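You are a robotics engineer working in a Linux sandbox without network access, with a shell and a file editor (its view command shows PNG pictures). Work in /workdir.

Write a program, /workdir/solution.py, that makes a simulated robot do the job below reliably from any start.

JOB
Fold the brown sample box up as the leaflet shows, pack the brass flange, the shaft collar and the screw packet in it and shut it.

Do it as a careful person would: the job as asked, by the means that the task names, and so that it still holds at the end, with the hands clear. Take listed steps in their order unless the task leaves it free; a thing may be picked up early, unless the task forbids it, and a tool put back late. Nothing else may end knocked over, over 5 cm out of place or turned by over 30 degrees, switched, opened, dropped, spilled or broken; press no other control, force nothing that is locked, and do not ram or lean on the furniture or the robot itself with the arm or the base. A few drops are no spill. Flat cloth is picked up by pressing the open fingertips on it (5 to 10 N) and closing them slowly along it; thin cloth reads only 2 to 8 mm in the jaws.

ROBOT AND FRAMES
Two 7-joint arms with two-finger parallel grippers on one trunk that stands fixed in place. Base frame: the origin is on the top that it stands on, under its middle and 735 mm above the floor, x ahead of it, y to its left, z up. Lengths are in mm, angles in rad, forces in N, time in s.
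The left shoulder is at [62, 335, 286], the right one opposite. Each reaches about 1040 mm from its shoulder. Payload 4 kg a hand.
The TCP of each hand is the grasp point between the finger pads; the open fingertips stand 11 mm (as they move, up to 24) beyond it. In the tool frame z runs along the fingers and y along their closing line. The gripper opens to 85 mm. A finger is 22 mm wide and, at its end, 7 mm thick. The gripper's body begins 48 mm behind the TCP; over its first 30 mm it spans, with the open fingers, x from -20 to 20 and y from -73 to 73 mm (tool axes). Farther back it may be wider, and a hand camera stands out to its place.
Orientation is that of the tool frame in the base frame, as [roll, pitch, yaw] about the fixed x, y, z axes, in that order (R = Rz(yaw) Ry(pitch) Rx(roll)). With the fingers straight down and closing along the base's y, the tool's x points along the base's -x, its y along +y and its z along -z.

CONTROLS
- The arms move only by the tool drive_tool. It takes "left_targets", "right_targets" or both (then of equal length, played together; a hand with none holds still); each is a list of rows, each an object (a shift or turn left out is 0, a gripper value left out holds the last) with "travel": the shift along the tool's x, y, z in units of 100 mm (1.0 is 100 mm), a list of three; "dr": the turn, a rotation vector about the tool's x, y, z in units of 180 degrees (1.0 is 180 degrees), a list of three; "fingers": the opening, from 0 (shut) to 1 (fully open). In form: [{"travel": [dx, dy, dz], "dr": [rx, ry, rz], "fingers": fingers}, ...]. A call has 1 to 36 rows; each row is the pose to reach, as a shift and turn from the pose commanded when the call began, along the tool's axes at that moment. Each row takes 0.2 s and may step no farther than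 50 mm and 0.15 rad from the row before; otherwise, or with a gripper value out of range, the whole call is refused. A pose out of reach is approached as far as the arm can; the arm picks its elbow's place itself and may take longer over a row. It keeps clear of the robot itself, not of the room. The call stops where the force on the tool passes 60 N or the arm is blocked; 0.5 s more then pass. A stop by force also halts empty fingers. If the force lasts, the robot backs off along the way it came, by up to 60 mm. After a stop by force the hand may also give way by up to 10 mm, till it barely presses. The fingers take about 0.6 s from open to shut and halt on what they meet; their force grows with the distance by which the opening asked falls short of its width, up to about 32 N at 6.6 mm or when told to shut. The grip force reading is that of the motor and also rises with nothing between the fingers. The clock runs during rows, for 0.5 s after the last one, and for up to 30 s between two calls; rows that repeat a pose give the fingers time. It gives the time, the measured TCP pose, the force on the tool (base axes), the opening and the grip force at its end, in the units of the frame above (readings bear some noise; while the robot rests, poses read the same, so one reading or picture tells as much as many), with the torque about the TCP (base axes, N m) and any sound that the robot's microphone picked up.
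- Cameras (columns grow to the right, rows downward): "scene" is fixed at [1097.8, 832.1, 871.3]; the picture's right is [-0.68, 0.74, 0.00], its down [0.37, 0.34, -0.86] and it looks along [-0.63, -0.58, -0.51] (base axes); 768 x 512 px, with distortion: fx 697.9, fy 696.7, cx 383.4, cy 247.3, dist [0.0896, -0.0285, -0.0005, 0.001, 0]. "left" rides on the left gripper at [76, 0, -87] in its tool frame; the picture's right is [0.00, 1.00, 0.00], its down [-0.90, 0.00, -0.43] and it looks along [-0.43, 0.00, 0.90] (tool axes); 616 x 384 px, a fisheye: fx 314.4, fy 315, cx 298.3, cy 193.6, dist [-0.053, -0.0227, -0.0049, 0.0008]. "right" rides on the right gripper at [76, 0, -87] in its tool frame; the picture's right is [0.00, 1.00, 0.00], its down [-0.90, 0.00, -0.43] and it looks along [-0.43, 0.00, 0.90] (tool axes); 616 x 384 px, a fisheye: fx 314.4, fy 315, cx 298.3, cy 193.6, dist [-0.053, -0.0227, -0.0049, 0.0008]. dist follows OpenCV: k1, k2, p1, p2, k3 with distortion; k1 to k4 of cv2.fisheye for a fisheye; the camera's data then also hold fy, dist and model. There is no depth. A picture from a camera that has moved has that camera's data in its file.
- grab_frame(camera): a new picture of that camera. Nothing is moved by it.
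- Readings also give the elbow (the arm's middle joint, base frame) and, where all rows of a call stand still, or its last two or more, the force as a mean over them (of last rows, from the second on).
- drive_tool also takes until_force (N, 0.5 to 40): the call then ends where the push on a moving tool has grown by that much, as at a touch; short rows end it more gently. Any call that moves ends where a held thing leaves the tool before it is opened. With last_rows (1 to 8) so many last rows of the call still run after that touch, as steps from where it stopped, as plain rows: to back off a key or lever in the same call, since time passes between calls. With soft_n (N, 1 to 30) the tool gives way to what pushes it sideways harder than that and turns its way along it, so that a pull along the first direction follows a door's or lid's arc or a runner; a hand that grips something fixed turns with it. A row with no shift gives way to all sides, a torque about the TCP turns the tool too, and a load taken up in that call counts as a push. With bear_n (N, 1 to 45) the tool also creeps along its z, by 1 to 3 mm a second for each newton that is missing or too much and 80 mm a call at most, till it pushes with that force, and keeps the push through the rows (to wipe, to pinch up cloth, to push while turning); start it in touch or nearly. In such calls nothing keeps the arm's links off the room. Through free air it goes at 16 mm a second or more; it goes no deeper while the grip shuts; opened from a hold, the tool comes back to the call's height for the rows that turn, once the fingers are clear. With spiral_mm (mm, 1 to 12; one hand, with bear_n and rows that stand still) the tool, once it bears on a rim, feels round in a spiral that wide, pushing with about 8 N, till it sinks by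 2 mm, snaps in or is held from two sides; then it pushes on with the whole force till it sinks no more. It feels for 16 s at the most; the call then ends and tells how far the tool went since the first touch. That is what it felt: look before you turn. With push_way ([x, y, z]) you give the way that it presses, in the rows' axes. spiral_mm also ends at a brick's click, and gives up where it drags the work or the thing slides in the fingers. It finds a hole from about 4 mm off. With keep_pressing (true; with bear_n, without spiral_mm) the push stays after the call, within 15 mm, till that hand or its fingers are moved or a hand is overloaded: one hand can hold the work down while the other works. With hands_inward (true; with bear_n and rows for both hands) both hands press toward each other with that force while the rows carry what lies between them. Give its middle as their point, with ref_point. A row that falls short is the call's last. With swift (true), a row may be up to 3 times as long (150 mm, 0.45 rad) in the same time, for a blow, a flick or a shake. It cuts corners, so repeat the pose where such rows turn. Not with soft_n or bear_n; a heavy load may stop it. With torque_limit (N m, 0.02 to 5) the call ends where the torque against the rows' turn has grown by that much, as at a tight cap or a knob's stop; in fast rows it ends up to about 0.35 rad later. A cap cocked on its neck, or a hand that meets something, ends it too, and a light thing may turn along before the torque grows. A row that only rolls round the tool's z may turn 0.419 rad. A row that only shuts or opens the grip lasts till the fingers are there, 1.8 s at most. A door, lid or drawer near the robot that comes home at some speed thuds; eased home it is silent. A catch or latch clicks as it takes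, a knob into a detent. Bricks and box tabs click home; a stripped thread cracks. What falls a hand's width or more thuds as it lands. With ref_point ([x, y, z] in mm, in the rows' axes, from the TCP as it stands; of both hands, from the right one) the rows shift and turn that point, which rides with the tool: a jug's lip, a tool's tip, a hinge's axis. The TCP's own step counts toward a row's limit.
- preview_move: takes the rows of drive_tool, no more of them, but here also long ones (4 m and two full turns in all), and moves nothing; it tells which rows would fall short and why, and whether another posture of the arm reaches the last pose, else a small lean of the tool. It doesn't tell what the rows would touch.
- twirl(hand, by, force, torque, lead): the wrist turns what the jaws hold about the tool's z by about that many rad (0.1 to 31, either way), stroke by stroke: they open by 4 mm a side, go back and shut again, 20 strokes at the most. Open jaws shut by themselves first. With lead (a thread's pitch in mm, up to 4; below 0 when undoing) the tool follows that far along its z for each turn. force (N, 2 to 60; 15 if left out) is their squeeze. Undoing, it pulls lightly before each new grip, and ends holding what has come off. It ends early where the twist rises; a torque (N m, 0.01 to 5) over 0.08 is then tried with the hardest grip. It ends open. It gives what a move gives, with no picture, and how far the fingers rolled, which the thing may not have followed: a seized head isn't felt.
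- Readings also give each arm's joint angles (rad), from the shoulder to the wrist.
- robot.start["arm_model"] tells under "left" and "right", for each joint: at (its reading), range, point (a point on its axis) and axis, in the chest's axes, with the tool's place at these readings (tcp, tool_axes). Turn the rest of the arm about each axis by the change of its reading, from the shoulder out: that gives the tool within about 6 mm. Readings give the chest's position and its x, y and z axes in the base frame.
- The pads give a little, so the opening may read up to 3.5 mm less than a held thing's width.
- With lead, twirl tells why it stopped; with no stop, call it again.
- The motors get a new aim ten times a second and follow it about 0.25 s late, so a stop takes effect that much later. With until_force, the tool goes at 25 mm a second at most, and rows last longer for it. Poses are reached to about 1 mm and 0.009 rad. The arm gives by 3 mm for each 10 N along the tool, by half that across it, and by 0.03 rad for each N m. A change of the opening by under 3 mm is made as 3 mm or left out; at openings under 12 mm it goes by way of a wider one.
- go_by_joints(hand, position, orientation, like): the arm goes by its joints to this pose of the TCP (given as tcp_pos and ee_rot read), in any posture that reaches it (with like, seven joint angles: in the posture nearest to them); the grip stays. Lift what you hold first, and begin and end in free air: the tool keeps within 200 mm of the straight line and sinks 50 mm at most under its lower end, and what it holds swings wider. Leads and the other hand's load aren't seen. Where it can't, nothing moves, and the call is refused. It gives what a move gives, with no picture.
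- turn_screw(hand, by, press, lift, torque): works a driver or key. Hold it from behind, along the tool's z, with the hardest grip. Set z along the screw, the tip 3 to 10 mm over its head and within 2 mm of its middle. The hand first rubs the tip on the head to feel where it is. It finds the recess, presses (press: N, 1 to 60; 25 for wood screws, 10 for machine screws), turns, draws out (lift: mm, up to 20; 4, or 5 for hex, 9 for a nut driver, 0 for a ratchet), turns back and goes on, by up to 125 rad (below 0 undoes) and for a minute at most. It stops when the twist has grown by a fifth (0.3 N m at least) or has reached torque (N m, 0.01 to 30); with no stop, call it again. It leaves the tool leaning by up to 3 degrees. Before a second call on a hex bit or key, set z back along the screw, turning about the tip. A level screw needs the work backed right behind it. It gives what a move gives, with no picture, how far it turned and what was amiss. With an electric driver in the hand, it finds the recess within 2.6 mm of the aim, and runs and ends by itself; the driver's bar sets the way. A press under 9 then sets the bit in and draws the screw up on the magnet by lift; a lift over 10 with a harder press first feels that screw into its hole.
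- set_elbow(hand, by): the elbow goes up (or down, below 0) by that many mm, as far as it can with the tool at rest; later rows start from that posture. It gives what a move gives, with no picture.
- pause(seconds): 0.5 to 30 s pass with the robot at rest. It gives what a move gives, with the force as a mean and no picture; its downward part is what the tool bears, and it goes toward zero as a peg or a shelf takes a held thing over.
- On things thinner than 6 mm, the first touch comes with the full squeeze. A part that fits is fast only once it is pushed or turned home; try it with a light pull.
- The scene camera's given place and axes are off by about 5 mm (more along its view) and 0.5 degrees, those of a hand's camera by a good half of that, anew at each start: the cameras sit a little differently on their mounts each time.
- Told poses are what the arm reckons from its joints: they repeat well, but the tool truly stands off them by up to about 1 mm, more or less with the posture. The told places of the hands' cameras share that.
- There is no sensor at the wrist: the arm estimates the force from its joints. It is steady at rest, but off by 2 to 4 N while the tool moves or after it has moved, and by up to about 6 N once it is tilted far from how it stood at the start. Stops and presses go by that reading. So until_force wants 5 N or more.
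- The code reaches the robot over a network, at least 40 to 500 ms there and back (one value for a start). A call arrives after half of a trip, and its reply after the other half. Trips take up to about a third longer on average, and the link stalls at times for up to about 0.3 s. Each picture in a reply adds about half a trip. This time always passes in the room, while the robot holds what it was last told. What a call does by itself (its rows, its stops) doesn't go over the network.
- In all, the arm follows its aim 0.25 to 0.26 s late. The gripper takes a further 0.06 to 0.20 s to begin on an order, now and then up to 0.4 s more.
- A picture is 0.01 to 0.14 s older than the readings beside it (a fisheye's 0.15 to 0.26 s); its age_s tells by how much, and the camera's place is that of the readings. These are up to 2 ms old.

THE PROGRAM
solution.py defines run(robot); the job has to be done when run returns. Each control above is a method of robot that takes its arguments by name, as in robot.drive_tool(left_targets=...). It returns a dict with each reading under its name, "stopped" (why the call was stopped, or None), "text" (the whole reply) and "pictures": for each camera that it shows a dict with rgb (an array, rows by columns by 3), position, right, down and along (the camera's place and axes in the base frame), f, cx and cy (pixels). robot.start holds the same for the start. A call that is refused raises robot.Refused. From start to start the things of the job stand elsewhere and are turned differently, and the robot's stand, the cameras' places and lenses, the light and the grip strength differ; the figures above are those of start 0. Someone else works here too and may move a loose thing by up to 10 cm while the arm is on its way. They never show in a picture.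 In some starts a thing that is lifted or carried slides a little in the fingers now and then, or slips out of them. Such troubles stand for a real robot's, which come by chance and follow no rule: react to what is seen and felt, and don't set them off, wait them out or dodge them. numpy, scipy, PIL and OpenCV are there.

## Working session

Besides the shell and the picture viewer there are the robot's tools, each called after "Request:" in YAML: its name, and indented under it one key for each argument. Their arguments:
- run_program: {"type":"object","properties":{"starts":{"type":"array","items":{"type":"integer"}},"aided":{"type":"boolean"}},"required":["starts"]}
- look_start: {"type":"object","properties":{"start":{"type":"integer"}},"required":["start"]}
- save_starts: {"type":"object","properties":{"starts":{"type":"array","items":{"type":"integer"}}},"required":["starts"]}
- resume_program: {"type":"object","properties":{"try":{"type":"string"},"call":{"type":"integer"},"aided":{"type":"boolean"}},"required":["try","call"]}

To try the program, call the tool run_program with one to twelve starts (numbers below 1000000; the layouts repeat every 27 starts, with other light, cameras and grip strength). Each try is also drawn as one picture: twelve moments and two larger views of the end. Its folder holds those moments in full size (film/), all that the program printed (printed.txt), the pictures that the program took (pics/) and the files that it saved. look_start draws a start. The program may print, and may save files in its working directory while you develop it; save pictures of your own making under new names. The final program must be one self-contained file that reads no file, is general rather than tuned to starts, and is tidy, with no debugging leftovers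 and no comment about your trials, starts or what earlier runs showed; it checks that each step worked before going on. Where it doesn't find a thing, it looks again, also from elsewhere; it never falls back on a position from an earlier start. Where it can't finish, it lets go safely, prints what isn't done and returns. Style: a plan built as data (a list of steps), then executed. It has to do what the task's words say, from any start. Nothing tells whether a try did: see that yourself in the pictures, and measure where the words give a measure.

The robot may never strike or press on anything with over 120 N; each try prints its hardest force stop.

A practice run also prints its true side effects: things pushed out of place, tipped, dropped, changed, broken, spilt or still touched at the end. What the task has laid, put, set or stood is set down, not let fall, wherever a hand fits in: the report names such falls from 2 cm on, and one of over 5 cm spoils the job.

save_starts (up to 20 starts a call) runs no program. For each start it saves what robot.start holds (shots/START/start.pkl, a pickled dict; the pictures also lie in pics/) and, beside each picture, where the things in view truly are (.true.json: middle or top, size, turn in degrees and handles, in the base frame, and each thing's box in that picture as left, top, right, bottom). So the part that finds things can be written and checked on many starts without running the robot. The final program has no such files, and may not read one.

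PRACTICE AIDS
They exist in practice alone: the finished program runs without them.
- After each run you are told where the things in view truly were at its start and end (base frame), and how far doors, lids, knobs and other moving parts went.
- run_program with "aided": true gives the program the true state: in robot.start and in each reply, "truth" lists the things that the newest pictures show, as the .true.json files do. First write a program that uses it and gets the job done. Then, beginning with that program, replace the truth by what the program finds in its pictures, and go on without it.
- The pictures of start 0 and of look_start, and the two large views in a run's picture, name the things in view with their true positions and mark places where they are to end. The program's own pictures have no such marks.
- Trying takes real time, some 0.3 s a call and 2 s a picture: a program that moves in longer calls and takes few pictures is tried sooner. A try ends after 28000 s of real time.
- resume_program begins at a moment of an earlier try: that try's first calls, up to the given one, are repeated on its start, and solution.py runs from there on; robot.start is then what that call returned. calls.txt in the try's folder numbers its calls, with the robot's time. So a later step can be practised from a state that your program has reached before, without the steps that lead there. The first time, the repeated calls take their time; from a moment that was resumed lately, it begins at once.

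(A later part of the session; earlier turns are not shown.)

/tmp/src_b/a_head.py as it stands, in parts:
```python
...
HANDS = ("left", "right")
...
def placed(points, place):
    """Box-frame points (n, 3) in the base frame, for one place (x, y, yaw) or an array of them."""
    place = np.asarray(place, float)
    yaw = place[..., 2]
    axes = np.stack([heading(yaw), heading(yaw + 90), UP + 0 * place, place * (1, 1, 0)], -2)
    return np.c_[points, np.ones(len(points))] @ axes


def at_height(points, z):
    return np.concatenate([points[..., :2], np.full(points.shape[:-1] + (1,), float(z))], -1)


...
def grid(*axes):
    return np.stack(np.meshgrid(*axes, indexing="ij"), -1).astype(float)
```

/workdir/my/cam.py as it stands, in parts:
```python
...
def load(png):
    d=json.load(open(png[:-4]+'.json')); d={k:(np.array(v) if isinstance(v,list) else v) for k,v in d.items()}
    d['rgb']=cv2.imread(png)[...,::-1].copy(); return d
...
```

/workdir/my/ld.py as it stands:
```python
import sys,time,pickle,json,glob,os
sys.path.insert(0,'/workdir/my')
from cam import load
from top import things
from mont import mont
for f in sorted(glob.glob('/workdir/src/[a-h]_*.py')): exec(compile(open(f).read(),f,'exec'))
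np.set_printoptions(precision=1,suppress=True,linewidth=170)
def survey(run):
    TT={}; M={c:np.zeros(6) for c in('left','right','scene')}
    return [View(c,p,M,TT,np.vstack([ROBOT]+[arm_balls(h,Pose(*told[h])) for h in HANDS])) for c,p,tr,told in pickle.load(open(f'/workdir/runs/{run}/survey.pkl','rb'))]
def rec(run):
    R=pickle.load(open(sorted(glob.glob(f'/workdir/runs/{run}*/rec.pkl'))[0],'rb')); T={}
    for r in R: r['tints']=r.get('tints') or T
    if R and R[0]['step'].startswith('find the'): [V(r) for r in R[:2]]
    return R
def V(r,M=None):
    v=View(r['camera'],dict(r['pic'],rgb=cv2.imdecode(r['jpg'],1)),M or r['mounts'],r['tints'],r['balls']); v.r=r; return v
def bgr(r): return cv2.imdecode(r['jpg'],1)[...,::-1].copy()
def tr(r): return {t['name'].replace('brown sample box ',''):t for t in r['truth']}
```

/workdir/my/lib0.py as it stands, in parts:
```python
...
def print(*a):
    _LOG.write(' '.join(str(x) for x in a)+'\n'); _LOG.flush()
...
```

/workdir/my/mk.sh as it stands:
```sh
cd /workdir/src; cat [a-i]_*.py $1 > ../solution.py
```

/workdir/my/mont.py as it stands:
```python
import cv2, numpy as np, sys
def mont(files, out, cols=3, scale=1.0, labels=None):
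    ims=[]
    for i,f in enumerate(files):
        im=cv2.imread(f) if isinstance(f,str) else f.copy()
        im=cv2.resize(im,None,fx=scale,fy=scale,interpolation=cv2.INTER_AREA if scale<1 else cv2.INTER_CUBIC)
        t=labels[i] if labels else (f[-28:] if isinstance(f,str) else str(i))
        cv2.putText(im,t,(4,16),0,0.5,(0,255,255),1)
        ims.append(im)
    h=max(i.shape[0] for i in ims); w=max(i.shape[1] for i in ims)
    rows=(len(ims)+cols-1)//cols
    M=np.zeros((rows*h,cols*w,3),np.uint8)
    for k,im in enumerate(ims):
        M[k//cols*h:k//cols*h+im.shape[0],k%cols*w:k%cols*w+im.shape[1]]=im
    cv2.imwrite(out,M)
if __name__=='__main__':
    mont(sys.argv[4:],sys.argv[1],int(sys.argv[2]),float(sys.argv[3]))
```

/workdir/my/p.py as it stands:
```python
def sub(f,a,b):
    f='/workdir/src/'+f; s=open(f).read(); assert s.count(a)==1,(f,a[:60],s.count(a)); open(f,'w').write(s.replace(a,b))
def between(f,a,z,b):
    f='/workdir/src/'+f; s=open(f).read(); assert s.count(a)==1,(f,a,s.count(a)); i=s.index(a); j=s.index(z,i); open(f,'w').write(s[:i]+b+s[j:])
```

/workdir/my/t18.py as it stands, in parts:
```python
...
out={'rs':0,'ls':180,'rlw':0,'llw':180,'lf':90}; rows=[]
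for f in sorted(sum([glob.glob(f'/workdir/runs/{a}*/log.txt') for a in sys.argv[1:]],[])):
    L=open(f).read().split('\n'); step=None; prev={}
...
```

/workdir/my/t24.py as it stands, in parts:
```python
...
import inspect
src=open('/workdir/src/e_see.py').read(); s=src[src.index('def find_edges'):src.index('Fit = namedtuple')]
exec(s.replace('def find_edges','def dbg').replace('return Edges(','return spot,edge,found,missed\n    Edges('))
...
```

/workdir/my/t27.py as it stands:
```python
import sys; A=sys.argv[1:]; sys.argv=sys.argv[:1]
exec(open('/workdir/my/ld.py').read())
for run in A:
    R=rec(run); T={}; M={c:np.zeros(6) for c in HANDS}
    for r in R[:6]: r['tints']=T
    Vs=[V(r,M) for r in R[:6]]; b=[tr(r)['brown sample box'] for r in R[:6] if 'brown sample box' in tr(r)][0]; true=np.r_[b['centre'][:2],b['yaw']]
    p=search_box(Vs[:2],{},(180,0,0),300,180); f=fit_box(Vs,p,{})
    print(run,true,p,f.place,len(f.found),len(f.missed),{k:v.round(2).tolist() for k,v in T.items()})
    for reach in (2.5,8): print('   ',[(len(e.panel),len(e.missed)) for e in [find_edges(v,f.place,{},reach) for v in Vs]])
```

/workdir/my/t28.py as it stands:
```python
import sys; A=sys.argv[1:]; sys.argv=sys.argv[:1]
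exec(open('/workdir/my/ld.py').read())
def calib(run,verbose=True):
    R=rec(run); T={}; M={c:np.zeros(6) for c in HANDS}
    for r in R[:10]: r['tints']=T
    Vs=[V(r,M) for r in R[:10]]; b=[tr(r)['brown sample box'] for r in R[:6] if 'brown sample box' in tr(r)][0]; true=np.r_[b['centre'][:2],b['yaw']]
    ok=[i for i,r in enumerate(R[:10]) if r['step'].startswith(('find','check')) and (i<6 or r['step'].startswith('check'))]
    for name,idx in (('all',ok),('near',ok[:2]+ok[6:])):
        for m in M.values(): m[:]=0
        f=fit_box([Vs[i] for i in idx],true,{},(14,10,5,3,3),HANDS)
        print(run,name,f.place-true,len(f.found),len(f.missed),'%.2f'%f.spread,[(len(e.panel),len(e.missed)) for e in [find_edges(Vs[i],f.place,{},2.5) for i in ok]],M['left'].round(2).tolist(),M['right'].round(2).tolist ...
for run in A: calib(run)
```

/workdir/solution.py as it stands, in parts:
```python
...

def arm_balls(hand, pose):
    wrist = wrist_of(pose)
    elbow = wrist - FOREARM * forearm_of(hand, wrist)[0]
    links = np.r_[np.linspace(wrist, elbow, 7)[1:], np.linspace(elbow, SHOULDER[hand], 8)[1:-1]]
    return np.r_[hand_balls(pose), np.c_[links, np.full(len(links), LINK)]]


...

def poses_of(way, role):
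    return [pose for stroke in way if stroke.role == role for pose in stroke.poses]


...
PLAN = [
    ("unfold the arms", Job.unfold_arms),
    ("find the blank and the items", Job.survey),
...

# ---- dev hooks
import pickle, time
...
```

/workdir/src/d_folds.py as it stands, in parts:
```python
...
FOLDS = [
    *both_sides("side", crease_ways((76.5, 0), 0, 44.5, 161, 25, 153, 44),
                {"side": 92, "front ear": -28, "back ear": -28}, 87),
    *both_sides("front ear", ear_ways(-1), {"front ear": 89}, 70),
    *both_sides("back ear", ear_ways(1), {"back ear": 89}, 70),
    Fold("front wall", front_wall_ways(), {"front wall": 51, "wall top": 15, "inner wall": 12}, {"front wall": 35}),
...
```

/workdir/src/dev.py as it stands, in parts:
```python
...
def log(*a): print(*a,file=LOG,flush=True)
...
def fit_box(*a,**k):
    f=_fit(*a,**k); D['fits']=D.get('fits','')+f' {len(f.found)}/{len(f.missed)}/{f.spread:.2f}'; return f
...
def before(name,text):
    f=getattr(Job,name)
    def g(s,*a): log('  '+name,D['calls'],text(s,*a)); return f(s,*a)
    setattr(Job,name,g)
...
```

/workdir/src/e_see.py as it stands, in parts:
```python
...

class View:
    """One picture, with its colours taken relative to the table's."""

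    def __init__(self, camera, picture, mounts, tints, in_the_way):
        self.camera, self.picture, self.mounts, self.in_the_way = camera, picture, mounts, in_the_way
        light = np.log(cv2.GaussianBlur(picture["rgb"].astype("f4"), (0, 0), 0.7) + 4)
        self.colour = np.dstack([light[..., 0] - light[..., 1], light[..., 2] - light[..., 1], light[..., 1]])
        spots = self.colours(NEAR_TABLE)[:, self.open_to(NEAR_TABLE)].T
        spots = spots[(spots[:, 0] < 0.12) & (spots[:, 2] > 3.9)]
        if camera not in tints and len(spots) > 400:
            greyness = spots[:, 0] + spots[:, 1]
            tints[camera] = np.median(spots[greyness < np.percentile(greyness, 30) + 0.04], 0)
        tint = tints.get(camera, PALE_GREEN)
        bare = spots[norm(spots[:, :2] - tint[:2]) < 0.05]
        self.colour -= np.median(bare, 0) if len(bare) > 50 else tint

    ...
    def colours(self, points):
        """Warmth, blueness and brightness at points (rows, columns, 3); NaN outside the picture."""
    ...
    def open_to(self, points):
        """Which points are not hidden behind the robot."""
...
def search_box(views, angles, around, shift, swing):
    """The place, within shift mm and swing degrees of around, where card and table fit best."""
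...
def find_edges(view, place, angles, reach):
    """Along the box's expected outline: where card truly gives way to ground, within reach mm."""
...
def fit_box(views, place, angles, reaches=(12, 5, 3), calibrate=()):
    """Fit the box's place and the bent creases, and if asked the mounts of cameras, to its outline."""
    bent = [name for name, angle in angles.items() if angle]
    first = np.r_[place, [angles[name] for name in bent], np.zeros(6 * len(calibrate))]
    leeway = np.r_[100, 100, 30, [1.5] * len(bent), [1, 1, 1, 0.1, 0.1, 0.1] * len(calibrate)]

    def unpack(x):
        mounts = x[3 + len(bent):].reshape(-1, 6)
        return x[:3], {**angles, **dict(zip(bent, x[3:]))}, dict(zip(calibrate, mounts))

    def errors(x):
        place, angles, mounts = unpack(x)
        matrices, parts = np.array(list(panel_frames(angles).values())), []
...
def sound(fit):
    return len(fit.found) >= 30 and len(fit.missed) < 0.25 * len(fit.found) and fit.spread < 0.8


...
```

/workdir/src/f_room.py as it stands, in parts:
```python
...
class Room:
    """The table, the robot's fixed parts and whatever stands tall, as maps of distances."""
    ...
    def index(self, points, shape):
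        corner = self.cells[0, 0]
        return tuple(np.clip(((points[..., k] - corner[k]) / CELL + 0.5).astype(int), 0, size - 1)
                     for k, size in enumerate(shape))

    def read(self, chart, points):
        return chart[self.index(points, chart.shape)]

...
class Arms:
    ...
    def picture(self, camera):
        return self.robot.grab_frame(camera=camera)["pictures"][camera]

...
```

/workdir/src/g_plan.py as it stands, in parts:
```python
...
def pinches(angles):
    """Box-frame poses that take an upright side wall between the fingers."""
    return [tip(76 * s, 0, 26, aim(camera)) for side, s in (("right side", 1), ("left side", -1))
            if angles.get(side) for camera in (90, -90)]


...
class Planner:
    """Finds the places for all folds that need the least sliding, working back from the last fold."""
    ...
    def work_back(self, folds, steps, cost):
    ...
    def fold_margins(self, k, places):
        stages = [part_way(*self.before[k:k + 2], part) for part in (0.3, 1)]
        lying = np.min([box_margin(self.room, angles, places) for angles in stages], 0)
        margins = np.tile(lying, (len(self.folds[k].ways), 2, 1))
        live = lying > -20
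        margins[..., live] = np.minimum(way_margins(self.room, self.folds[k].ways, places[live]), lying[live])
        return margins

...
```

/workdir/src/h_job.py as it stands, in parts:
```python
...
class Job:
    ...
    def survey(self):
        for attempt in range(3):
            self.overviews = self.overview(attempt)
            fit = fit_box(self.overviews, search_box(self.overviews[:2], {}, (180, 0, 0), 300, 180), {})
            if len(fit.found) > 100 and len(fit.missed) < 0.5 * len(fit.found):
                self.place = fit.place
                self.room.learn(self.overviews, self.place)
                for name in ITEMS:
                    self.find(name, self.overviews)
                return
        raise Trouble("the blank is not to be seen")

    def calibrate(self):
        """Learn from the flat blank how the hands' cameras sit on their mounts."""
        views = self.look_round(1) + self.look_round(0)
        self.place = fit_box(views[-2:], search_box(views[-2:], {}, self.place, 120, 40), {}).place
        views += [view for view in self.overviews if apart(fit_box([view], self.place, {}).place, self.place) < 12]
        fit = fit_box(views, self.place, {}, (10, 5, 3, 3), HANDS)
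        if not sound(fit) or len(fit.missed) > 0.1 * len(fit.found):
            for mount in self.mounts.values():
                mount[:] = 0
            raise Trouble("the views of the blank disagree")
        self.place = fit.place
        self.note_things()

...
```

View /workdir/my/a.png

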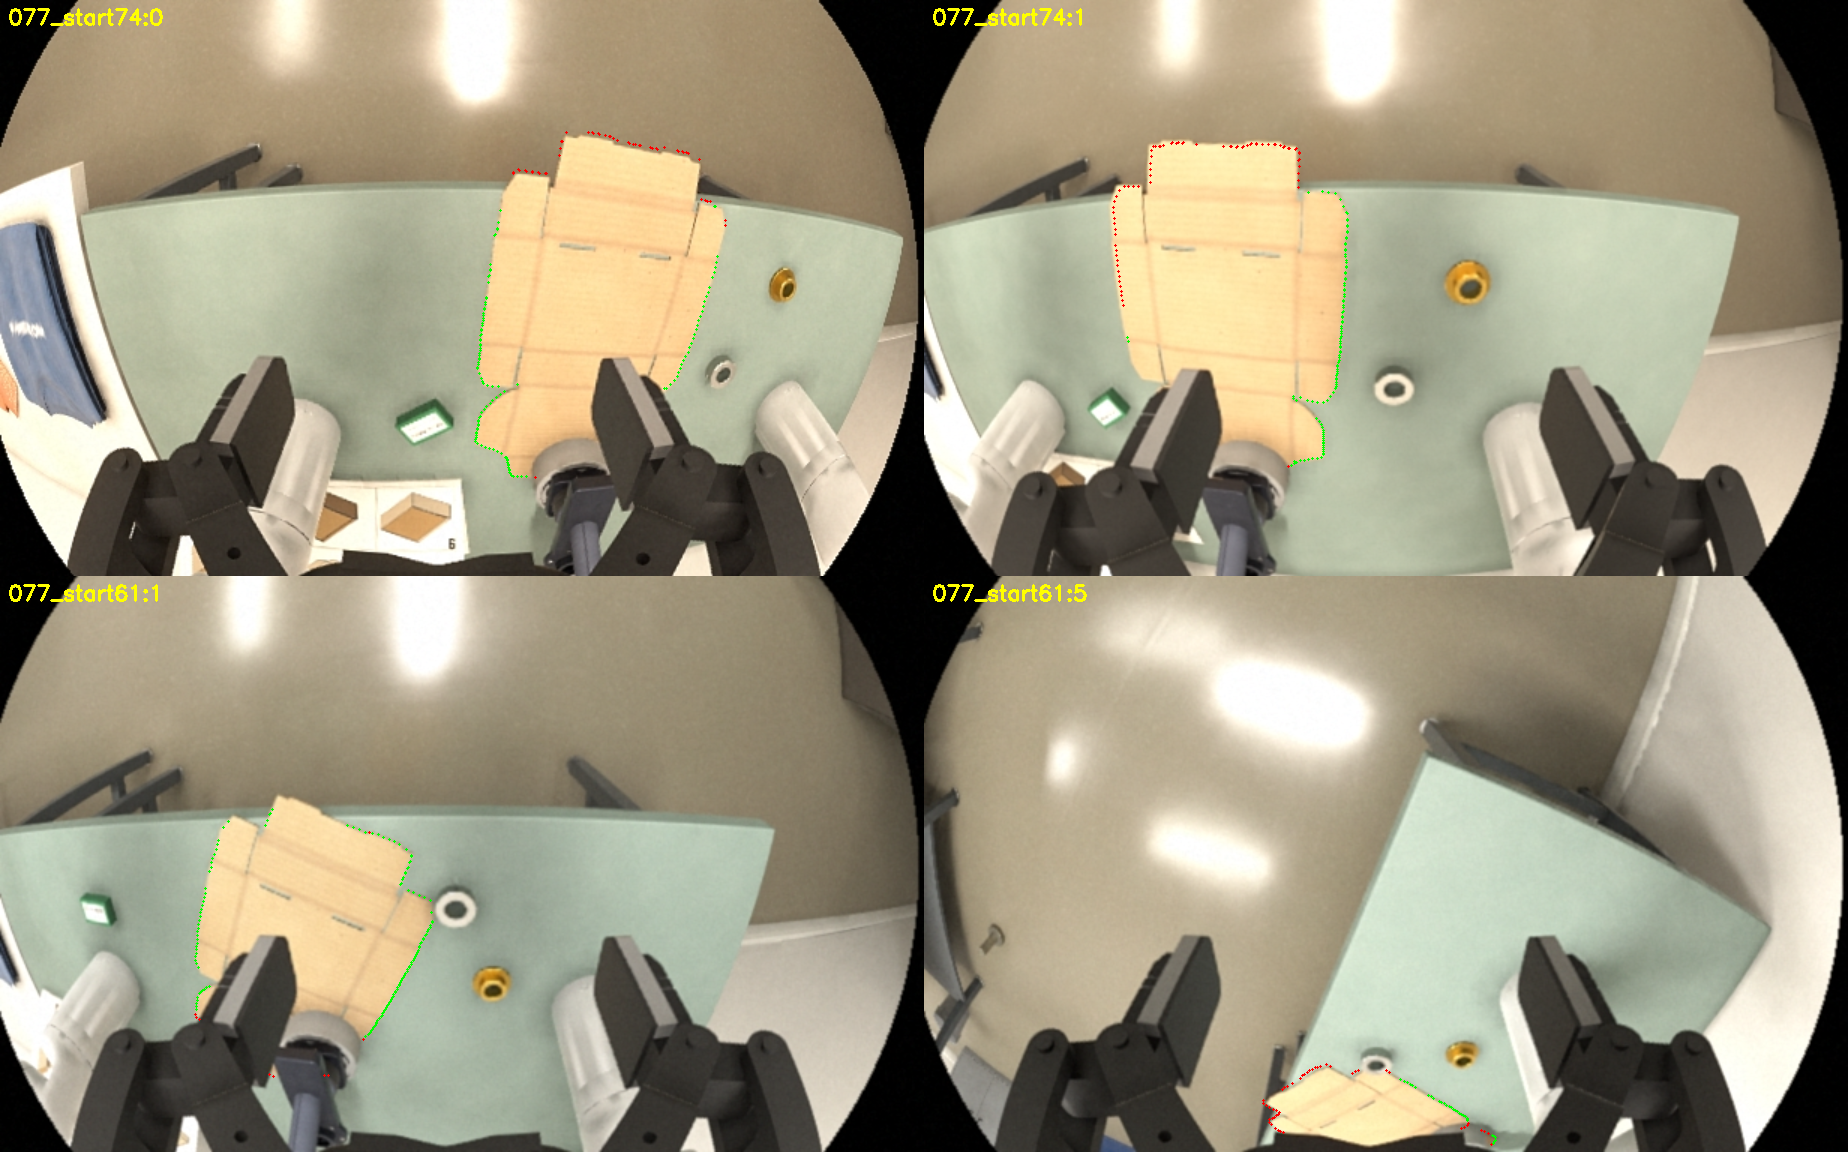

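```bash
cd /workdir; cat > my/t29.py <<'E'
import sys; A=sys.argv[1:]; sys.argv=sys.argv[:1]
exec(open('/workdir/my/ld.py').read())
R=rec(A[0]); T={}; M={c:np.zeros(6) for c in HANDS}
for r in R: r['tints']=T
b=tr(R[0])['brown sample box']; true=np.r_[b['centre'][:2],b['yaw']]; print(b)
for i in map(int,A[1:]):
    v=V(R[i],M); print(i,v.camera,{k:v.picture[k] for k in('f','fy','cx','cy','dist','age_s') if k in v.picture})
    for y in (-40,40):
        xs=np.arange(-140,140,.5); P=placed(np.c_[xs,xs*0+y,xs*0+3],true)[None]; c=v.colours(P)[:,0]; br=c[0]-c[1]; m=np.nanmedian(br[200:360]); on=xs[br>m/2]
        print('   y',y,on.min() if len(on) else '',on.max() if len(on) else '','card',c[:,280].round(2).tolist())
    P=placed(np.array([[0,-175,0],[100,-150,0],[-100,-150,0.]]),true)[None]; print('   floor',v.colours(P)[:,0].T.round(2).tolist())
E
python3 my/t29.py 077_start74 0 1 6 7 12 13; python3 my/t29.py 077_start54 0 1
```

```text
{'name': 'brown sample box', 'centre': [234.0, -3.0, 2.0], 'size': [153.0, 123.0, 3.0], 'yaw': 85.0, 'tilt': 0, 'foot_top_z': [0.0, 3.0]}
0 left {'f': 314.4, 'fy': 315.0, 'cx': 298.3, 'cy': 193.6, 'dist': array([-0.1, -0. , -0. ,  0. ]), 'age_s': 0.234}
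   y -40 -120.0 122.5 card [0.17000000178813934, -0.18000000715255737, 0.12999999523162842]
   y 40 -120.0 123.5 card [0.17000000178813934, -0.18000000715255737, 0.12999999523162842]
   floor [[0.1599999964237213, -0.10000000149011612, -0.28999999165534973], [0.1599999964237213, -0.10999999940395355, -0.3199999928474426], [0.1599999964237213, -0.10999999940395355, -0.4000000059604645]]
1 right {'f': 314.4, 'fy': 315.0, 'cx': 298.3, 'cy': 193.6, 'dist': array([-0.1, -0. , -0. ,  0. ]), 'age_s': 0.157}
   y -40 -124.0 124.0 card [0.12999999523162842, -0.1599999964237213, 0.1599999964237213]
   y 40 -124.0 125.0 card [0.11999999731779099, -0.1599999964237213, 0.17000000178813934]
   floor [[0.1599999964237213, -0.09000000357627869, -0.25], [0.1599999964237213, -0.10000000149011612, -0.2800000011920929], [0.1899999976158142, -0.11999999731779099, -0.3499999940395355]]
6 left {'f': 314.4, 'fy': 315.0, 'cx': 298.3, 'cy': 193.6, 'dist': array([-0.1, -0. , -0. ,  0. ]), 'age_s': 0.221}
   y -40 -119.5 121.5 card [0.20999999344348907, -0.17000000178813934, 0.14000000059604645]
   y 40 -119.5 122.0 card [0.20999999344348907, -0.18000000715255737, 0.1599999964237213]
   floor [[0.15000000596046448, -0.10000000149011612, -0.25], [0.17000000178813934, -0.10999999940395355, -0.25999999046325684], [0.18000000715255737, -0.09000000357627869, -0.4000000059604645]]
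7 right {'f': 314.4, 'fy': 315.0, 'cx': 298.3, 'cy': 193.6, 'dist': array([-0.1, -0. , -0. ,  0. ]), 'age_s': 0.181}
   y -40 -122.5 126.5 card [0.12999999523162842, -0.1599999964237213, 0.2199999988079071]
   y 40 -122.0 127.0 card [0.11999999731779099, -0.17000000178813934, 0.23999999463558197]
   floor [[0.15000000596046448, -0.09000000357627869, -0.15000000596046448], [0.1599999964237213, -0.10000000149011612, -0.20000000298023224], [0.17000000178813934, -0.10999999940395355, -0.25]]
12 left {'f': 314.4, 'fy': 315.0, 'cx': 298.3, 'cy': 193.6, 'dist': array([-0.1, -0. , -0. ,  0. ]), 'age_s': 0.212}
   y -40 -123.0 120.0 card [0.20999999344348907, -0.17000000178813934, 0.15000000596046448]
   y 40 -122.5 120.5 card [0.20999999344348907, -0.18000000715255737, 0.1599999964237213]
   floor [[nan, nan, nan], [0.15000000596046448, -0.029999999329447746, -0.05999999865889549], [nan, nan, nan]]
13 right {'f': 314.4, 'fy': 315.0, 'cx': 298.3, 'cy': 193.6, 'dist': array([-0.1, -0. , -0. ,  0. ]), 'age_s': 0.158}
   y -40 -121.0 128.5 card [0.10999999940395355, -0.17000000178813934, 0.20999999344348907]
   y 40 -121.0 129.0 card [0.10999999940395355, -0.17000000178813934, 0.2199999988079071]
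   floor [[0.15000000596046448, -0.07999999821186066, -0.14000000059604645], [nan, nan, nan], [0.15000000596046448, -0.10000000149011612, -0.20999999344348907]]
{'name': 'brown sample box', 'centre': [169.0, -12.0, 2.0], 'size': [153.0, 123.0, 3.0], 'yaw': 122.0, 'tilt': 0, 'foot_top_z': [0.0, 3.0]}
0 left {'f': 314.4, 'fy': 315.0, 'cx': 298.3, 'cy': 193.6, 'dist': array([-0.1, -0. , -0. ,  0. ]), 'age_s': 0.176}
   y -40 -118.0 123.0 card [0.25999999046325684, -0.1899999976158142, 0.12999999523162842]
   y 40 -120.5 126.5 card [0.11999999731779099, 0.019999999552965164, -1.0]
   floor [[0.17000000178813934, -0.09000000357627869, -0.38999998569488525], [0.009999999776482582, 0.009999999776482582, 0.019999999552965164], [0.17000000178813934, -0.09000000357627869, -0.3400000035762787]]
1 right {'f': 314.4, 'fy': 315.0, 'cx': 298.3, 'cy': 193.6, 'dist': array([-0.1, -0. , -0. ,  0. ]), 'age_s': 0.209}
   y -40 -124.0 119.5 card [0.1599999964237213, -0.18000000715255737, 0.14000000059604645]
   y 40 -125.0 73.5 card [0.1599999964237213, -0.20000000298023224, 0.12999999523162842]
   floor [[0.15000000596046448, -0.09000000357627869, -0.6600000262260437], [0.0, -0.0, 0.009999999776482582], [0.1599999964237213, -0.10000000149011612, -0.3199999928474426]]
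```

```bash
cd /workdir; cat > my/t30.py <<'E'
import sys; A=sys.argv[1:]; sys.argv=sys.argv[:1]
exec(open('/workdir/my/ld.py').read())
import matplotlib; matplotlib.use('Agg'); import matplotlib.pyplot as plt
out=[]
for d in sorted(glob.glob('/workdir/runs/07[0-7]_*')):
    run=os.path.basename(d)
    try: R=rec(run)
    except Exception: continue
    if not R or not R[0]['step'].startswith('find'): continue
    for r in R[:30]:
        T=tr(r); b=T.get('brown sample box')
        if not b or any(abs(t.get('now',0))>2 for t in T.values()) or r['angles']: continue
        v=V(r); rgb=v.picture['rgb'].astype('f4'); v.colour=cv2.GaussianBlur(rgb,(0,0),1.5)
        true=np.r_[b['centre'][:2],b['yaw']]
        P=placed(at_height(grid(np.arange(-50,51,25),np.r_[-40,0,40,130,160,190]),3).reshape(-1,3),true)[None]
        c=v.colours(P)[:,0].T; ok=v.open_to(P)[0]&np.isfinite(c[:,0])&(c[:,0]>c[:,1]+8)&(c[:,1]>90)
        out+=[(int(run.split('start')[1]),r['camera']=='left',*x) for x in c[ok]]
out=np.array(out); np.save('/tmp/card.npy',out); print(out.shape)
f,ax=plt.subplots(1,2,figsize=(14,7))
ax[0].scatter(out[:,3],out[:,2],c=out[:,0]*2+out[:,1],s=3,cmap='nipy_spectral'); ax[0].set_title('R vs G'); ax[0].grid()
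ax[1].scatter(out[:,3],out[:,4],c=out[:,0]*2+out[:,1],s=3,cmap='nipy_spectral'); ax[1].set_title('B vs G'); ax[1].grid()
plt.tight_layout(); plt.savefig('/workdir/my/a.png',dpi=80)
E
python3 my/t30.py
```

```text
Traceback (most recent call last):
  File "/workdir/my/t30.py", line 3, in <module>
    import matplotlib; matplotlib.use('Agg'); import matplotlib.pyplot as plt
    ^^^^^^^^^^^^^^^^^
ModuleNotFoundError: No module named 'matplotlib'
```

```bash
cd /workdir; python3 - <<'E'
s=open('my/t30.py').read()
s=s.replace("import matplotlib; matplotlib.use('Agg'); import matplotlib.pyplot as plt\n","")
s=s[:s.index("f,ax=")]+'''
im=np.full((800,1100,3),255,'u1')
for g in range(100,260,20): cv2.line(im,((g-90)*6,0),((g-90)*6,800),(220,)*3); cv2.putText(im,str(g),((g-90)*6,795),0,.5,(0,0,0))
for g in range(60,260,20): cv2.line(im,(0,800-(g-60)*4),(1100,800-(g-60)*4),(220,)*3); cv2.putText(im,str(g),(0,800-(g-60)*4),0,.5,(0,0,0))
rng=np.random.default_rng(0); C=rng.integers(0,220,(400,3))
for s,l,r,g,b in out:
    for y in (r,b): cv2.circle(im,(int((g-90)*6),int(800-(y-60)*4)),1,C[int(s*2+l)].tolist(),-1)
cv2.imwrite('/workdir/my/a.png',im)
'''
open('my/t30.py','w').write(s)
E
python3 my/t30.py
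```

```text
(7251, 5)
```

View /workdir/my/a.png

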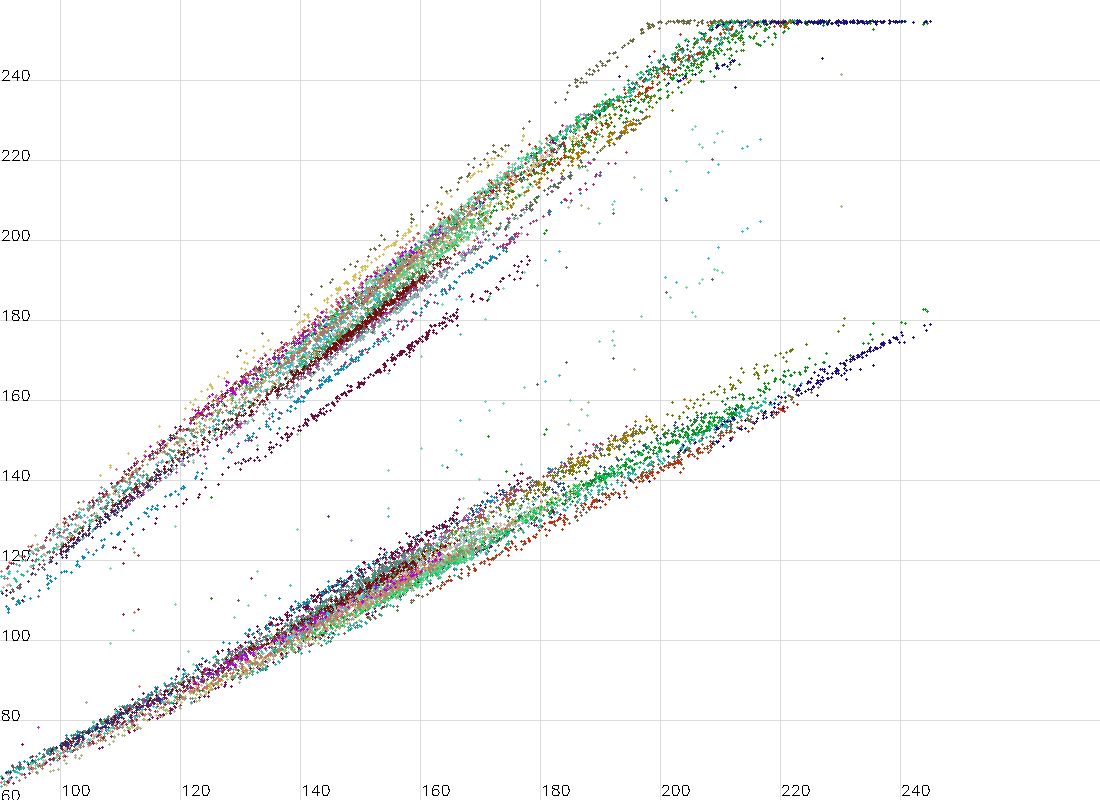

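```bash
cd /workdir; python3 - <<'E'
exec(open('/workdir/my/p.py').read())
sub('e_see.py','''        light = np.log(cv2.GaussianBlur(picture["rgb"].astype("f4"), (0, 0), 0.7) + 4)
''','''        light = np.log(cv2.GaussianBlur(unclipped(picture["rgb"]), (0, 0), 0.7) + 4)
''')
sub('e_see.py','''class View:
''','''def unclipped(rgb):
    """Red burns out first on brightly lit card; its green and blue tell how red it is."""
    red, green, blue = np.moveaxis(rgb.astype("f4"), -1, 0)
    likely = green * np.minimum((green / (blue + 1))**0.65, 1.25)
    return np.dstack([np.where(red > 250, np.maximum(red, likely), red), green, blue])


class View:
''')
sub('e_see.py','[1, 1, 1, 0.1, 0.1, 0.1]','[1, 1, 2, 0.1, 0.1, 0.1]')
E
python3 my/t27.py 077_start66 077_start74 077_start61 | cut -c1-120; python3 my/t28.py 077_start66 077_start74 077_start61 077_start69 077_start54 | cut -c1-250
```

```text
077_start66 [  57. -186.  -88.] [  60. -184.  -88.] [  58.6 -180.3  -88.1] 306 289 {'left': [-0.05000000074505806, -0.10
    [(71, 70), (185, 34), (0, 0), (27, 112), (10, 6), (13, 67)]
    [(115, 14), (214, 24), (0, 0), (88, 44), (31, 0), (28, 47)]
077_start74 [234.  -3.  85.] [236.  -4.  84.] [234.5  -2.   84.7] 385 111 {'left': [-0.029999999329447746, -0.1500000059
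    [(162, 11), (156, 4), (1, 11), (0, 33), (45, 23), (21, 29)]
    [(174, 3), (161, 0), (2, 1), (5, 21), (50, 13), (58, 2)]
077_start61 [147.   6.  65.] [144.   8.  64.] [147.8   7.2  65.3] 469 115 {'left': [-0.05999999865889549, -0.11999999731
    [(142, 13), (124, 28), (57, 7), (31, 4), (57, 37), (58, 26)]
    [(172, 3), (166, 7), (64, 3), (35, 4), (102, 4), (67, 10)]
077_start66 all [-0.9  0.6 -0. ] 543 82 0.36 [(120, 24), (212, 24), (0, 0), (118, 20), (23, 3), (70, 11)] [-1.31, 1.22, 2.17, -0.15, -0.12, 0.02] [3.09, 0.69, -4.71, -0.2, 0.3, -0.07]
077_start66 near [ 0.6  2.9 -0.2] 334 52 1.08 [(120, 26), (214, 26), (0, 0), (116, 26), (18, 1), (41, 27)] [-2.05, 0.45, 2.34, -0.06, -0.16, 0.05] [2.05, -0.13, -5.03, -0.13, 0.19, 0.0]
077_start74 all [ 0.6  0.1 -0.2] 421 105 0.57 [(170, 2), (157, 2), (0, 21), (7, 22), (39, 38), (48, 20)] [0.62, 0.12, -2.28, -0.11, 0.02, -0.14] [-1.74, 0.07, 5.82, 0.01, -0.04, -0.03]
077_start74 near [ 1.3 -0.8 -0.3] 325 3 1.06 [(169, 2), (156, 1), (1, 11), (5, 22), (48, 30), (45, 27)] [1.14, -0.19, -2.07, -0.02, 0.07, -0.03] [-1.14, -0.21, 5.42, 0.0, -0.01, 0.03]
077_start61 all [-1.8  0.3 -0.5] 1223 68 0.21 [(177, 4), (163, 12), (58, 4), (29, 6), (74, 19), (60, 18), (179, 2), (134, 0), (200, 1), (149, 2)] [1.72, 0.29, 1.48, 0.03, -0.26, 0.2] [0.45, 2.73, -1.75, -0.07, 0.29, -0.23]
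077_start61 near [-1.9 -0.2 -0.4] 1003 19 0.30 [(180, 4), (163, 10), (53, 7), (27, 16), (83, 15), (51, 19), (180, 2), (128, 0), (198, 1), (154, 2)] [1.77, 1.07, 1.6, 0.12, -0.21, 0.17] [0.87, 2.15, -1.77, -0.17, 0.28, -0.18]
077_start69 all [-0.4 -0.5  0.3] 1615 53 0.17 [(274, 3), (196, 8), (42, 12), (0, 0), (187, 2), (57, 11), (151, 5), (234, 2), (220, 3), (254, 7)] [1.6, -1.44, -2.58, -0.03, 0.16, -0.09] [1.59, 3.19, -0.75, 0.15, 0.09, -0.09]
077_start69 near [-0.4 -0.2  0.2] 1326 27 0.23 [(273, 3), (195, 8), (42, 14), (0, 0), (180, 3), (29, 32), (151, 5), (233, 1), (220, 3), (254, 7)] [1.63, -1.49, -2.63, -0.03, 0.12, -0.01] [1.51, 2.71, -0.71, 0.02, 0.07, -0.01]
077_start54 all [-0.5 -0.2  0. ] 497 41 0.39 [(136, 3), (153, 7), (23, 5), (49, 11), (60, 4), (76, 11)] [1.41, 0.76, -0.45, -0.07, 0.18, -0.13] [0.38, 2.28, -0.73, -0.28, 0.09, 0.13]
077_start54 near [2.  1.5 0. ] 284 9 1.00 [(135, 4), (149, 5), (14, 10), (52, 12), (58, 11), (65, 24)] [0.47, -0.64, -1.8, 0.04, 0.11, -0.06] [-0.46, 1.03, -1.48, -0.15, -0.01, 0.06]
```

```bash
cd /workdir; python3 - <<'E'
exec(open('/workdir/my/p.py').read())
sub('h_job.py','''            fit = fit_box(self.overviews, search_box(self.overviews[:2], {}, (180, 0, 0), 300, 180), {})
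            if len(fit.found) > 100 and len(fit.missed) < 0.5 * len(fit.found):
                self.place = fit.place
''','''            views = self.overviews[:2]
            place = fit_box(views, search_box(views, {}, (180, 0, 0), 300, 180), {}).place
            edges = [find_edges(view, place, {}, 10) for view in views]
            if sum(len(e.panel) - 2 * len(e.missed) for e in edges) > 60:
                self.place = place
''')
sub('h_job.py','''        if not sound(fit) or len(fit.missed) > 0.1 * len(fit.found):''','''        if not sound(fit):''')
E
cat > my/pl.py <<'E'
exec(open('/workdir/my/ld.py').read())
def planner(run):
    room=Room(); d=sorted(glob.glob(f'/workdir/runs/{run}*'))[0]
    room.table,room.tall,field,names,onward=pickle.load(open(d+'/plan.pkl','rb')); room.field=field.astype('f4')
    p=Planner.__new__(Planner); p.room,p.costs,p.grips,p.onward=room,{},{},onward
    folds=[next(f for f in FOLDS if f.name==n) for n in names]; p.work_back(folds,(),0)
    for k in range(len(folds)): p.grips[k]=list(product(HANDS,pinches(p.before[k]))) or [(None,None)]
    return p
E
python3 - <<'E'
exec(open('/workdir/my/pl.py').read())
p=planner('077_start69'); print([f.name for f in p.folds[:2]])
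for yaw in (-60,-64,-67,-70):
    P=grid(np.arange(80,321,20),np.arange(-60,221,20),[yaw])[:,:,0]; t=time.time()
    m=p.fold_margins(0,P.reshape(-1,3)).max((0,1)).reshape(P.shape[:2]); print(yaw,'%.2f s'%(time.time()-t))
    for x,row in zip(P[:,0,0],m): print('%4d'%x,' '.join('%3d'%v if v>-10 else '  .' for v in row))
E
```

```text
['right side', 'left side']
-60 0.06 s
  80  -4   .   .   .   .   .   .  -9  -6  -3   .  -8  -6   .   .
 100   2   .   .   .   .   .  -8   0   5   7   8   8  -6   .   .
 120  -8  -8   .   .   .   .  -7   2   9  11  12  13  -5   .   .
 140   .   .  -5   .   .   .   .   2  11  11  11  11  -3   .   .
 160  -6  -7   .   .   .   .   .   3   3   4   5   6   1   .   .
 180   .   1  -4   .   .   .   .  -5  -5  -4  -3   0  -1   .   .
 200   .   .   .   .   .   .   .   .   .   .   .  -9  -7   .   .
 220   .   .   .   .   .   .   .   .   .   .   .   .   .   .   .
 240   .   .   .   .   .   .   .  -6   .   .   .   .   .   .   .
 260   .   .   .   .   .   .   .   .   .   .   .   .   .   .   .
 280   .   .   .   .   .   .   .   .   .   .   .   .   .   .   .
 300   .   .   .   .   .   .   .   .   .   .   .   .   .   .   .
 320   .   .   .   .   .   .   .   .   .   .   .   .   .   .   .
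-64 0.06 s
  80   .   .   .   .   .   .   .   .   .   .   .   .  -8   .   .
 100  -1  -8   .   .   .   .  -8  -5   0  -2  -1  -1  -9   .   .
 120  -3  -3   .   .   .   .   .  -5  -2   0   1   2  -9   .   .
 140  -8   .   .   .   .   .  -7   2   2   2   2   1  -6   .   .
 160   .   .   0   .   .   .  -5  -4  -3  -1  -1  -4  -6   .   .
 180   .   0  -7   .   .   .   .   .   .   .  -7  -9   .   .   .
 200   .  -9   .   .   .   .   .   .   .   .   .   .   .   .   .
 220   .   .   .   .   .   .   .   .   .   .   .   .   .   .   .
 240   .   .   .   .   .   .   .   .   0  -5  -9   .   .   .   .
 260   .   .   .   .   .   .   .   .   .   .   .   .   .   .   .
 280   .   .   .   .   .   .   .   .   .   .   .   .   .   .   .
 300   .   .   .   .   .   .   .   .   .   .   .   .   .   .   .
 320   .   .   .   .   .   .   .   .   .   .   .   .   .   .   .
-67 0.06 s
  80   .   .   .   .   .   .   .   .   .   .   .   .   .   .   .
 100  -9  -2   .   .   .   .   .  -8  -7   .   .  -9   .   .   .
 120  -3  -3   .   .   .   .   .   .   .  -7  -7  -6   .   .   .
 140  -8  -8  -8   .   .   .  -7  -6  -5  -5  -4  -6  -9   .   .
 160   .   .  -6   .   .   .   .   .  -8  -7  -9   .   .   .   .
 180   .  -7  -5  -5   .   .   .   .   .   .   .   .   .   .   .
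 200   .   .   .   .   .   .   .   .   .   .   .   .   .   .   .
 220   .   .   .   .   .   .   .   .   .   .   .   .   .   .   .
 240   .   .   .   .   .   .   .   .  -1   0  -1  -4  -5  -5  -2
 260   .   .   .   .   .   .   .   .   .   .   .   .   .   .   .
 280   .   .   .   .   .   .   .   .   .   .   .   .   .   .   .
 300   .   .   .   .   .   .   .   .   .   .   .   .   .   .   .
 320   .   .   .   .   .   .   .   .   .   .   .   .   .   .   .
-70 0.06 s
  80   .   .   .   .   .   .   .   .   .   .   .   .   .   .   .
 100   .  -3   .   .   .   .   .   .   .   .   .   .   .   .   .
 120  -3  -3  -4   .   .   .   .   .   .   .   .   .   .   .   .
 140  -8  -8  -8  -8   .   .   .   .   .   .   .   .   .   .   .
 160   .   .   .   .   .   .   .   .   .   .   .   .   .   .   .
 180   .   .   0  -1   .   .   .   .   .   .   .   .   .   .   .
 200   .   .   .   .   .   .   .   .   .   .   .   .   .   .   .
 220   .   .   .   .   .   .   .   .  -6  -8   .   .   .   .   .
 240   .   .   .   .   .   .   .   .  -6   0   0   0   0   0   0
 260   .   .   .   .   .   .   .   .   .   .   .   .   .   .   .
 280   .   .   .   .   .   .   .   .   .   .   .   .   .   .   .
 300   .   .   .   .   .   .   .   .   .   .   .   .   .   .   .
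 320   .   .   .   .   .   .   .   .   .   .   .   .   .   .   .
```

```bash
cd /workdir; cat my/mock.py; nproc; ls /tmp/plan* 2>/dev/null | head -3
```

```text
import sys; ARGS=sys.argv[1:]; sys.argv=sys.argv[:1]
exec(open('/workdir/my/t5.py').read())
class Mock:
    class Refused(Exception): pass
    def __init__(s,n):
        s.start=pickle.load(open(f'/workdir/shots/{n}/start.pkl','rb')); s.r=dict(s.start); s.calls=s.rows=s.pics=0; s.width=None; s.high=0
    def out(s): s.calls+=1; return dict(s.r,text='',stopped=None)
    def drive_tool(s,**k):
        for h in HANDS:
            if h+'_targets' in k:
                R=Rotation.from_euler('xyz',s.r[h+'_ee_rot']).as_matrix(); p=np.array(s.r[h+'_tcp_pos']); t=k[h+'_targets'][-1]; s.rows+=len(k[h+'_targets'])
                p=p+R@np.array(t['travel'])*100; R=R@turn(np.array(t['dr'])*180)
                s.r[h+'_tcp_pos']=p; s.r[h+'_ee_rot']=Rotation.from_matrix(R).as_euler('xyz'); s.r[h+'_opening']=max(t['fingers']*85,s.width or 0)
                w=wrist_of(Pose(p,R,0)); s.r[h+'_elbow']=w-FOREARM*forearm_of(h,w)[0]; s.r[h+'_joint angles']=[0,.3,0,1,0,1,0]; s.high=max(s.high,s.job.arms.told[h].p[2]*0+tip_of(Pose(p,R,s.width or 0))[2] if len(s.job.arms.load[h]) else 0)
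        return s.out()
    def pause(s,**k): return s.out()
    set_elbow=pause
class MJ(Job):
    def view(s,c): s.arms.robot.pics+=1
    def survey(s):
        s.overview(0); T=things(s.n); b=T['brown sample box']; s.place=np.array([*b['centre'][:2],b['yaw']]); r=fake_room(s.n); s.room.__dict__.update(r.__dict__)
        for n in ITEMS: s.items[n]=np.array([*T[n]['centre'][:2],T[n]['yaw']-90 if 'packet' in n else 0])
        s.note_things()
    def confirm(s,h): pass
    def calibrate(s): s.look_round(1); s.look_round(0)
    def lay_out(s):
        f=f'/tmp/plan{s.n}.pkl'
        if os.path.exists(f): s.planner=pickle.load(open(f,'rb')); s.planner.room=s.room
        else:
            Job.lay_out(s); s.planner.room=None; pickle.dump(s.planner,open(f,'wb')); s.planner.room=s.room
    def locate(s,v): s.angles={**s.angles,**s.bending[1]}; s.bending={},{}; s.note_things(); return 0
    def find(s,n,v=()):
        if s.tg is not None and s.tg[1]: s.items[n]=s.tg[0]
        if s.tg is not None: s.tg[1]=True
        s.note_things(); return s.items[n]
    def transfer(s,n,g,a,b,fl):
        print(f' <{n[6:9]} {g.hand[0]} lean{np.degrees(np.arccos(-g.pose.R[2,2])):.0f} {b[:2].astype(int) if not fl else "box"}>',end=''); s.arms.robot.width=g.width; s.tg=[b,False]
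        try: Job.transfer(s,n,g,a,b,fl)
        finally: s.arms.robot.width=None; s.tg=None
    def slide(s,sl): print(' slide',sl.places[-1].astype(int),end=''); Job.slide(s,sl)
    def drag(s,sl): print(' drag',end=''); Job.drag(s,sl)
_route=Arms.route
def route(s,h,a,g,**k):
    t=time.time(); r=_route(s,h,a,g,**k); g=g[0]
    if r and time.time()-t>1.5: print(' (%.0fs)'%(time.time()-t),end='')
    def d(p): return f'{tip_of(p).astype(int)} b{bearing_of(h,p):.0f} r{norm((wrist_of(p)-SHOULDER[h])[:2]):.0f} roll{roll_of(h,p):.0f} lean{np.degrees(np.arccos(-p.R[2,2])):.0f}'
    if r is None and os.environ.get('V'): print('\n   FAIL',h,'load',len(s.load[h]),d(a),s.leeway(h,[a]).astype(int),'->',d(g),s.leeway(h,[g]).astype(int),'direct',s.leeway(h,glide(h,a,g)).astype(int),'other',tip_of(s.told[OTHER[h]]).astype(int),'%.1fs'%(time.time()-t))
    if r and len(s.load[h]): s.robot.high=max(s.robot.high,max(tip_of(p._replace(gap=40))[2] for p in r))
    return r
Arms.route=route
search_box=lambda v,a,around,*r: np.array(around)
for n in map(int,ARGS):
    t=time.time(); m=Mock(n); j=MJ(m); j.n=n; m.job=j; j.tg=None; print(n,end=':')
    for name,f,*a in PLAN:
        try: getattr(j,f.__name__)(*a)
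        except Trouble as e: print(' !!',name,e,end=''); break
    print(' | high %.0f'%m.high,m.calls,m.rows,m.pics,'%.0fs'%(time.time()-t),flush=True)
2
/tmp/plan0.pkl
/tmp/plan1.pkl
/tmp/plan10.pkl
```

```bash
cd /workdir; cat > my/t31.py <<'E'
import sys,re; A=sys.argv[1:]; sys.argv=sys.argv[:1]
import glob,os,numpy as np
out=[]
for d in sorted(sum((glob.glob(f'/workdir/runs/{a}*') for a in A),[])):
    src=open(d+'/solution.py').read().split('# ---- dev hooks')[0]; G={}; exec(src,G); 
    L=open(d+'/log.txt').read().split('\n'); place=None
    for i,l in enumerate(L):
        if l.startswith('fold the'): name=l[9:l.index(' [')]
        m=re.match(r'  way \d+ (\d+) (\w+) margin (-?\d+)',l)
        if not m: continue
        rest=L[i+1:]; n=next(k for k,x in enumerate(rest+['  true']) if x.startswith('  true')); rest=rest[:n]
        loc=[x for x in rest if x.startswith('  loc')]
        if not loc: continue
        place=np.array(re.search(r'\[([^\]]*)\]',loc[0])[1].split(),float)
        short=[re.search(r'short by ([\d.]+)',x)[1] for x in rest if 'other arm' in x]
        F=[f for f in G['FOLDS'] if f.name.split()[-1]==name.split()[-1] and (f.name==name or 'side' in name)]
        if 'side' in name: continue
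        way=F[0].ways[int(m[1])]; hands={'work':m[2],'hold':G['OTHER'][m[2]]}
        now={r:G['poses_of'](way,r)[0] for r in hands}; best=(999,)
        for st in way:
            for p in st.poses:
                now[st.role]=p; a,b=(G['arm_balls'](hands[r],G['carried'](now[r],place)) for r in('work','hold'))
                g=G['norm'](a[:,None,:3]-b[:,:3])-a[:,None,3]-b[:,3]; small=np.r_[[True]*4,False,False,[True]*13,[False]*12]
                g[np.ix_(small,small)]=999; k=np.unravel_index(g.argmin(),g.shape); best=min(best,(g.min(),*map(int,k)))
        out.append((round(best[0]),best[1:],os.path.basename(d),name,int(m[3]),place.round().tolist(),short))
for o in sorted(out)[:22]: print(*o)
print([o for o in sorted(out)[22:] if o[-1]],len(out))
E
python3 my/t31.py 077 075 074 073
```

```text
Traceback (most recent call last):
  File "/workdir/my/t31.py", line 16, in <module>
    F=[f for f in G['FOLDS'] if f.name.split()[-1]==name.split()[-1] and (f.name==name or 'side' in name)]
                                                    ^^^^
NameError: name 'name' is not defined
```

```bash
cd /workdir; sed -i "s/place=None$/place=None; name=None/; s/if not m: continue/if not m or not name: continue/" my/t31.py; python3 my/t31.py 077 075 074 073; grep -B12 "other arm" runs/077_start60/log.txt | grep -E "way|fold|pack|SHORT|transfer|slide" | cut -c1-140
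```

```text
-18 (5, 29) 077_start79 lid 7 [254.0, -225.0, 10.0] ['11.0', '28.0']
-14 (5, 29) 077_start79 lid 10 [253.0, -224.0, 9.0] ['21.0']
-13 (5, 27) 077_start65 lid 7 [264.0, 216.0, -191.0] ['13.0', '18.0']
-9 (5, 29) 077_start79 lid 14 [251.0, -222.0, 7.0] ['35.0']
-8 (5, 29) 077_start79 left lid wing 29 [237.0, 45.0, 10.0] []
-5 (5, 29) 077_start70 right lid wing 30 [240.0, -44.0, 169.0] []
-5 (29, 5) 077_start56 inner wall 12 [281.0, 163.0, -180.0] []
-1 (5, 29) 077_start80 left lid wing 31 [258.0, 63.0, 20.0] []
0 (5, 29) 077_start72 left lid wing 31 [258.0, 63.0, 20.0] []
12 (5, 29) 077_start56 right front ear 20 [261.0, 163.0, -140.0] []
13 (18, 30) 077_start56 lid 16 [80.0, 119.0, -120.0] ['12.0', '16.0', '40.0', '30.0', '32.0']
15 (5, 29) 077_start65 right lid wing 25 [246.0, -36.0, 170.0] []
17 (21, 22) 077_start56 lid 10 [85.0, 122.0, -78.0] []
17 (21, 22) 077_start56 lid 14 [85.0, 122.0, -78.0] []
20 (18, 30) 077_start56 lid 14 [120.0, 120.0, -110.0] ['33.0', '24.0', '42.0', '10.0']
31 (29, 5) 077_start56 lid 22 [120.0, 120.0, -70.0] []
33 (4, 13) 077_start54 inner wall 25 [241.0, 42.0, 11.0] []
33 (4, 13) 077_start60 inner wall 29 [261.0, 39.0, 20.0] []
33 (4, 13) 077_start61 inner wall 23 [239.0, 41.0, 10.0] []
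33 (4, 13) 077_start72 inner wall 27 [260.0, 63.0, 20.0] []
33 (4, 13) 077_start79 inner wall 22 [239.0, 43.0, 10.0] []
33 (4, 13) 077_start80 inner wall 27 [257.0, 63.0, 20.0] []
[] 107
  find 401 v101 packet [104.4  97.4 111.8] err [-1.6 -0.6] 0.8014068603515625
pack the screw packet [call 401 t=981 real=1157]
  transfer 401 packet right lean 20 w 55 [104.4  97.4 291.8] -> [199.5 172.5  99.7]
  find 404 v102 packet [105.7  99.6 111.3] err [-0.3  1.6] 0.2505054473876953
  find 421 v105 packet [200.8 167.9 101.3] err [ 1.8 -5.1] 1.3099327087402344
fold the right lid wing [call 423 t=1020 real=1200]
  slide 423 right -76 n=9 -> [140. 100. -70.]
   SHORT 424 right hand out of reach, approached as far as the arm can: row 4 (row 4: the arm would meet the other arm; short by 4.0 mm and 
```

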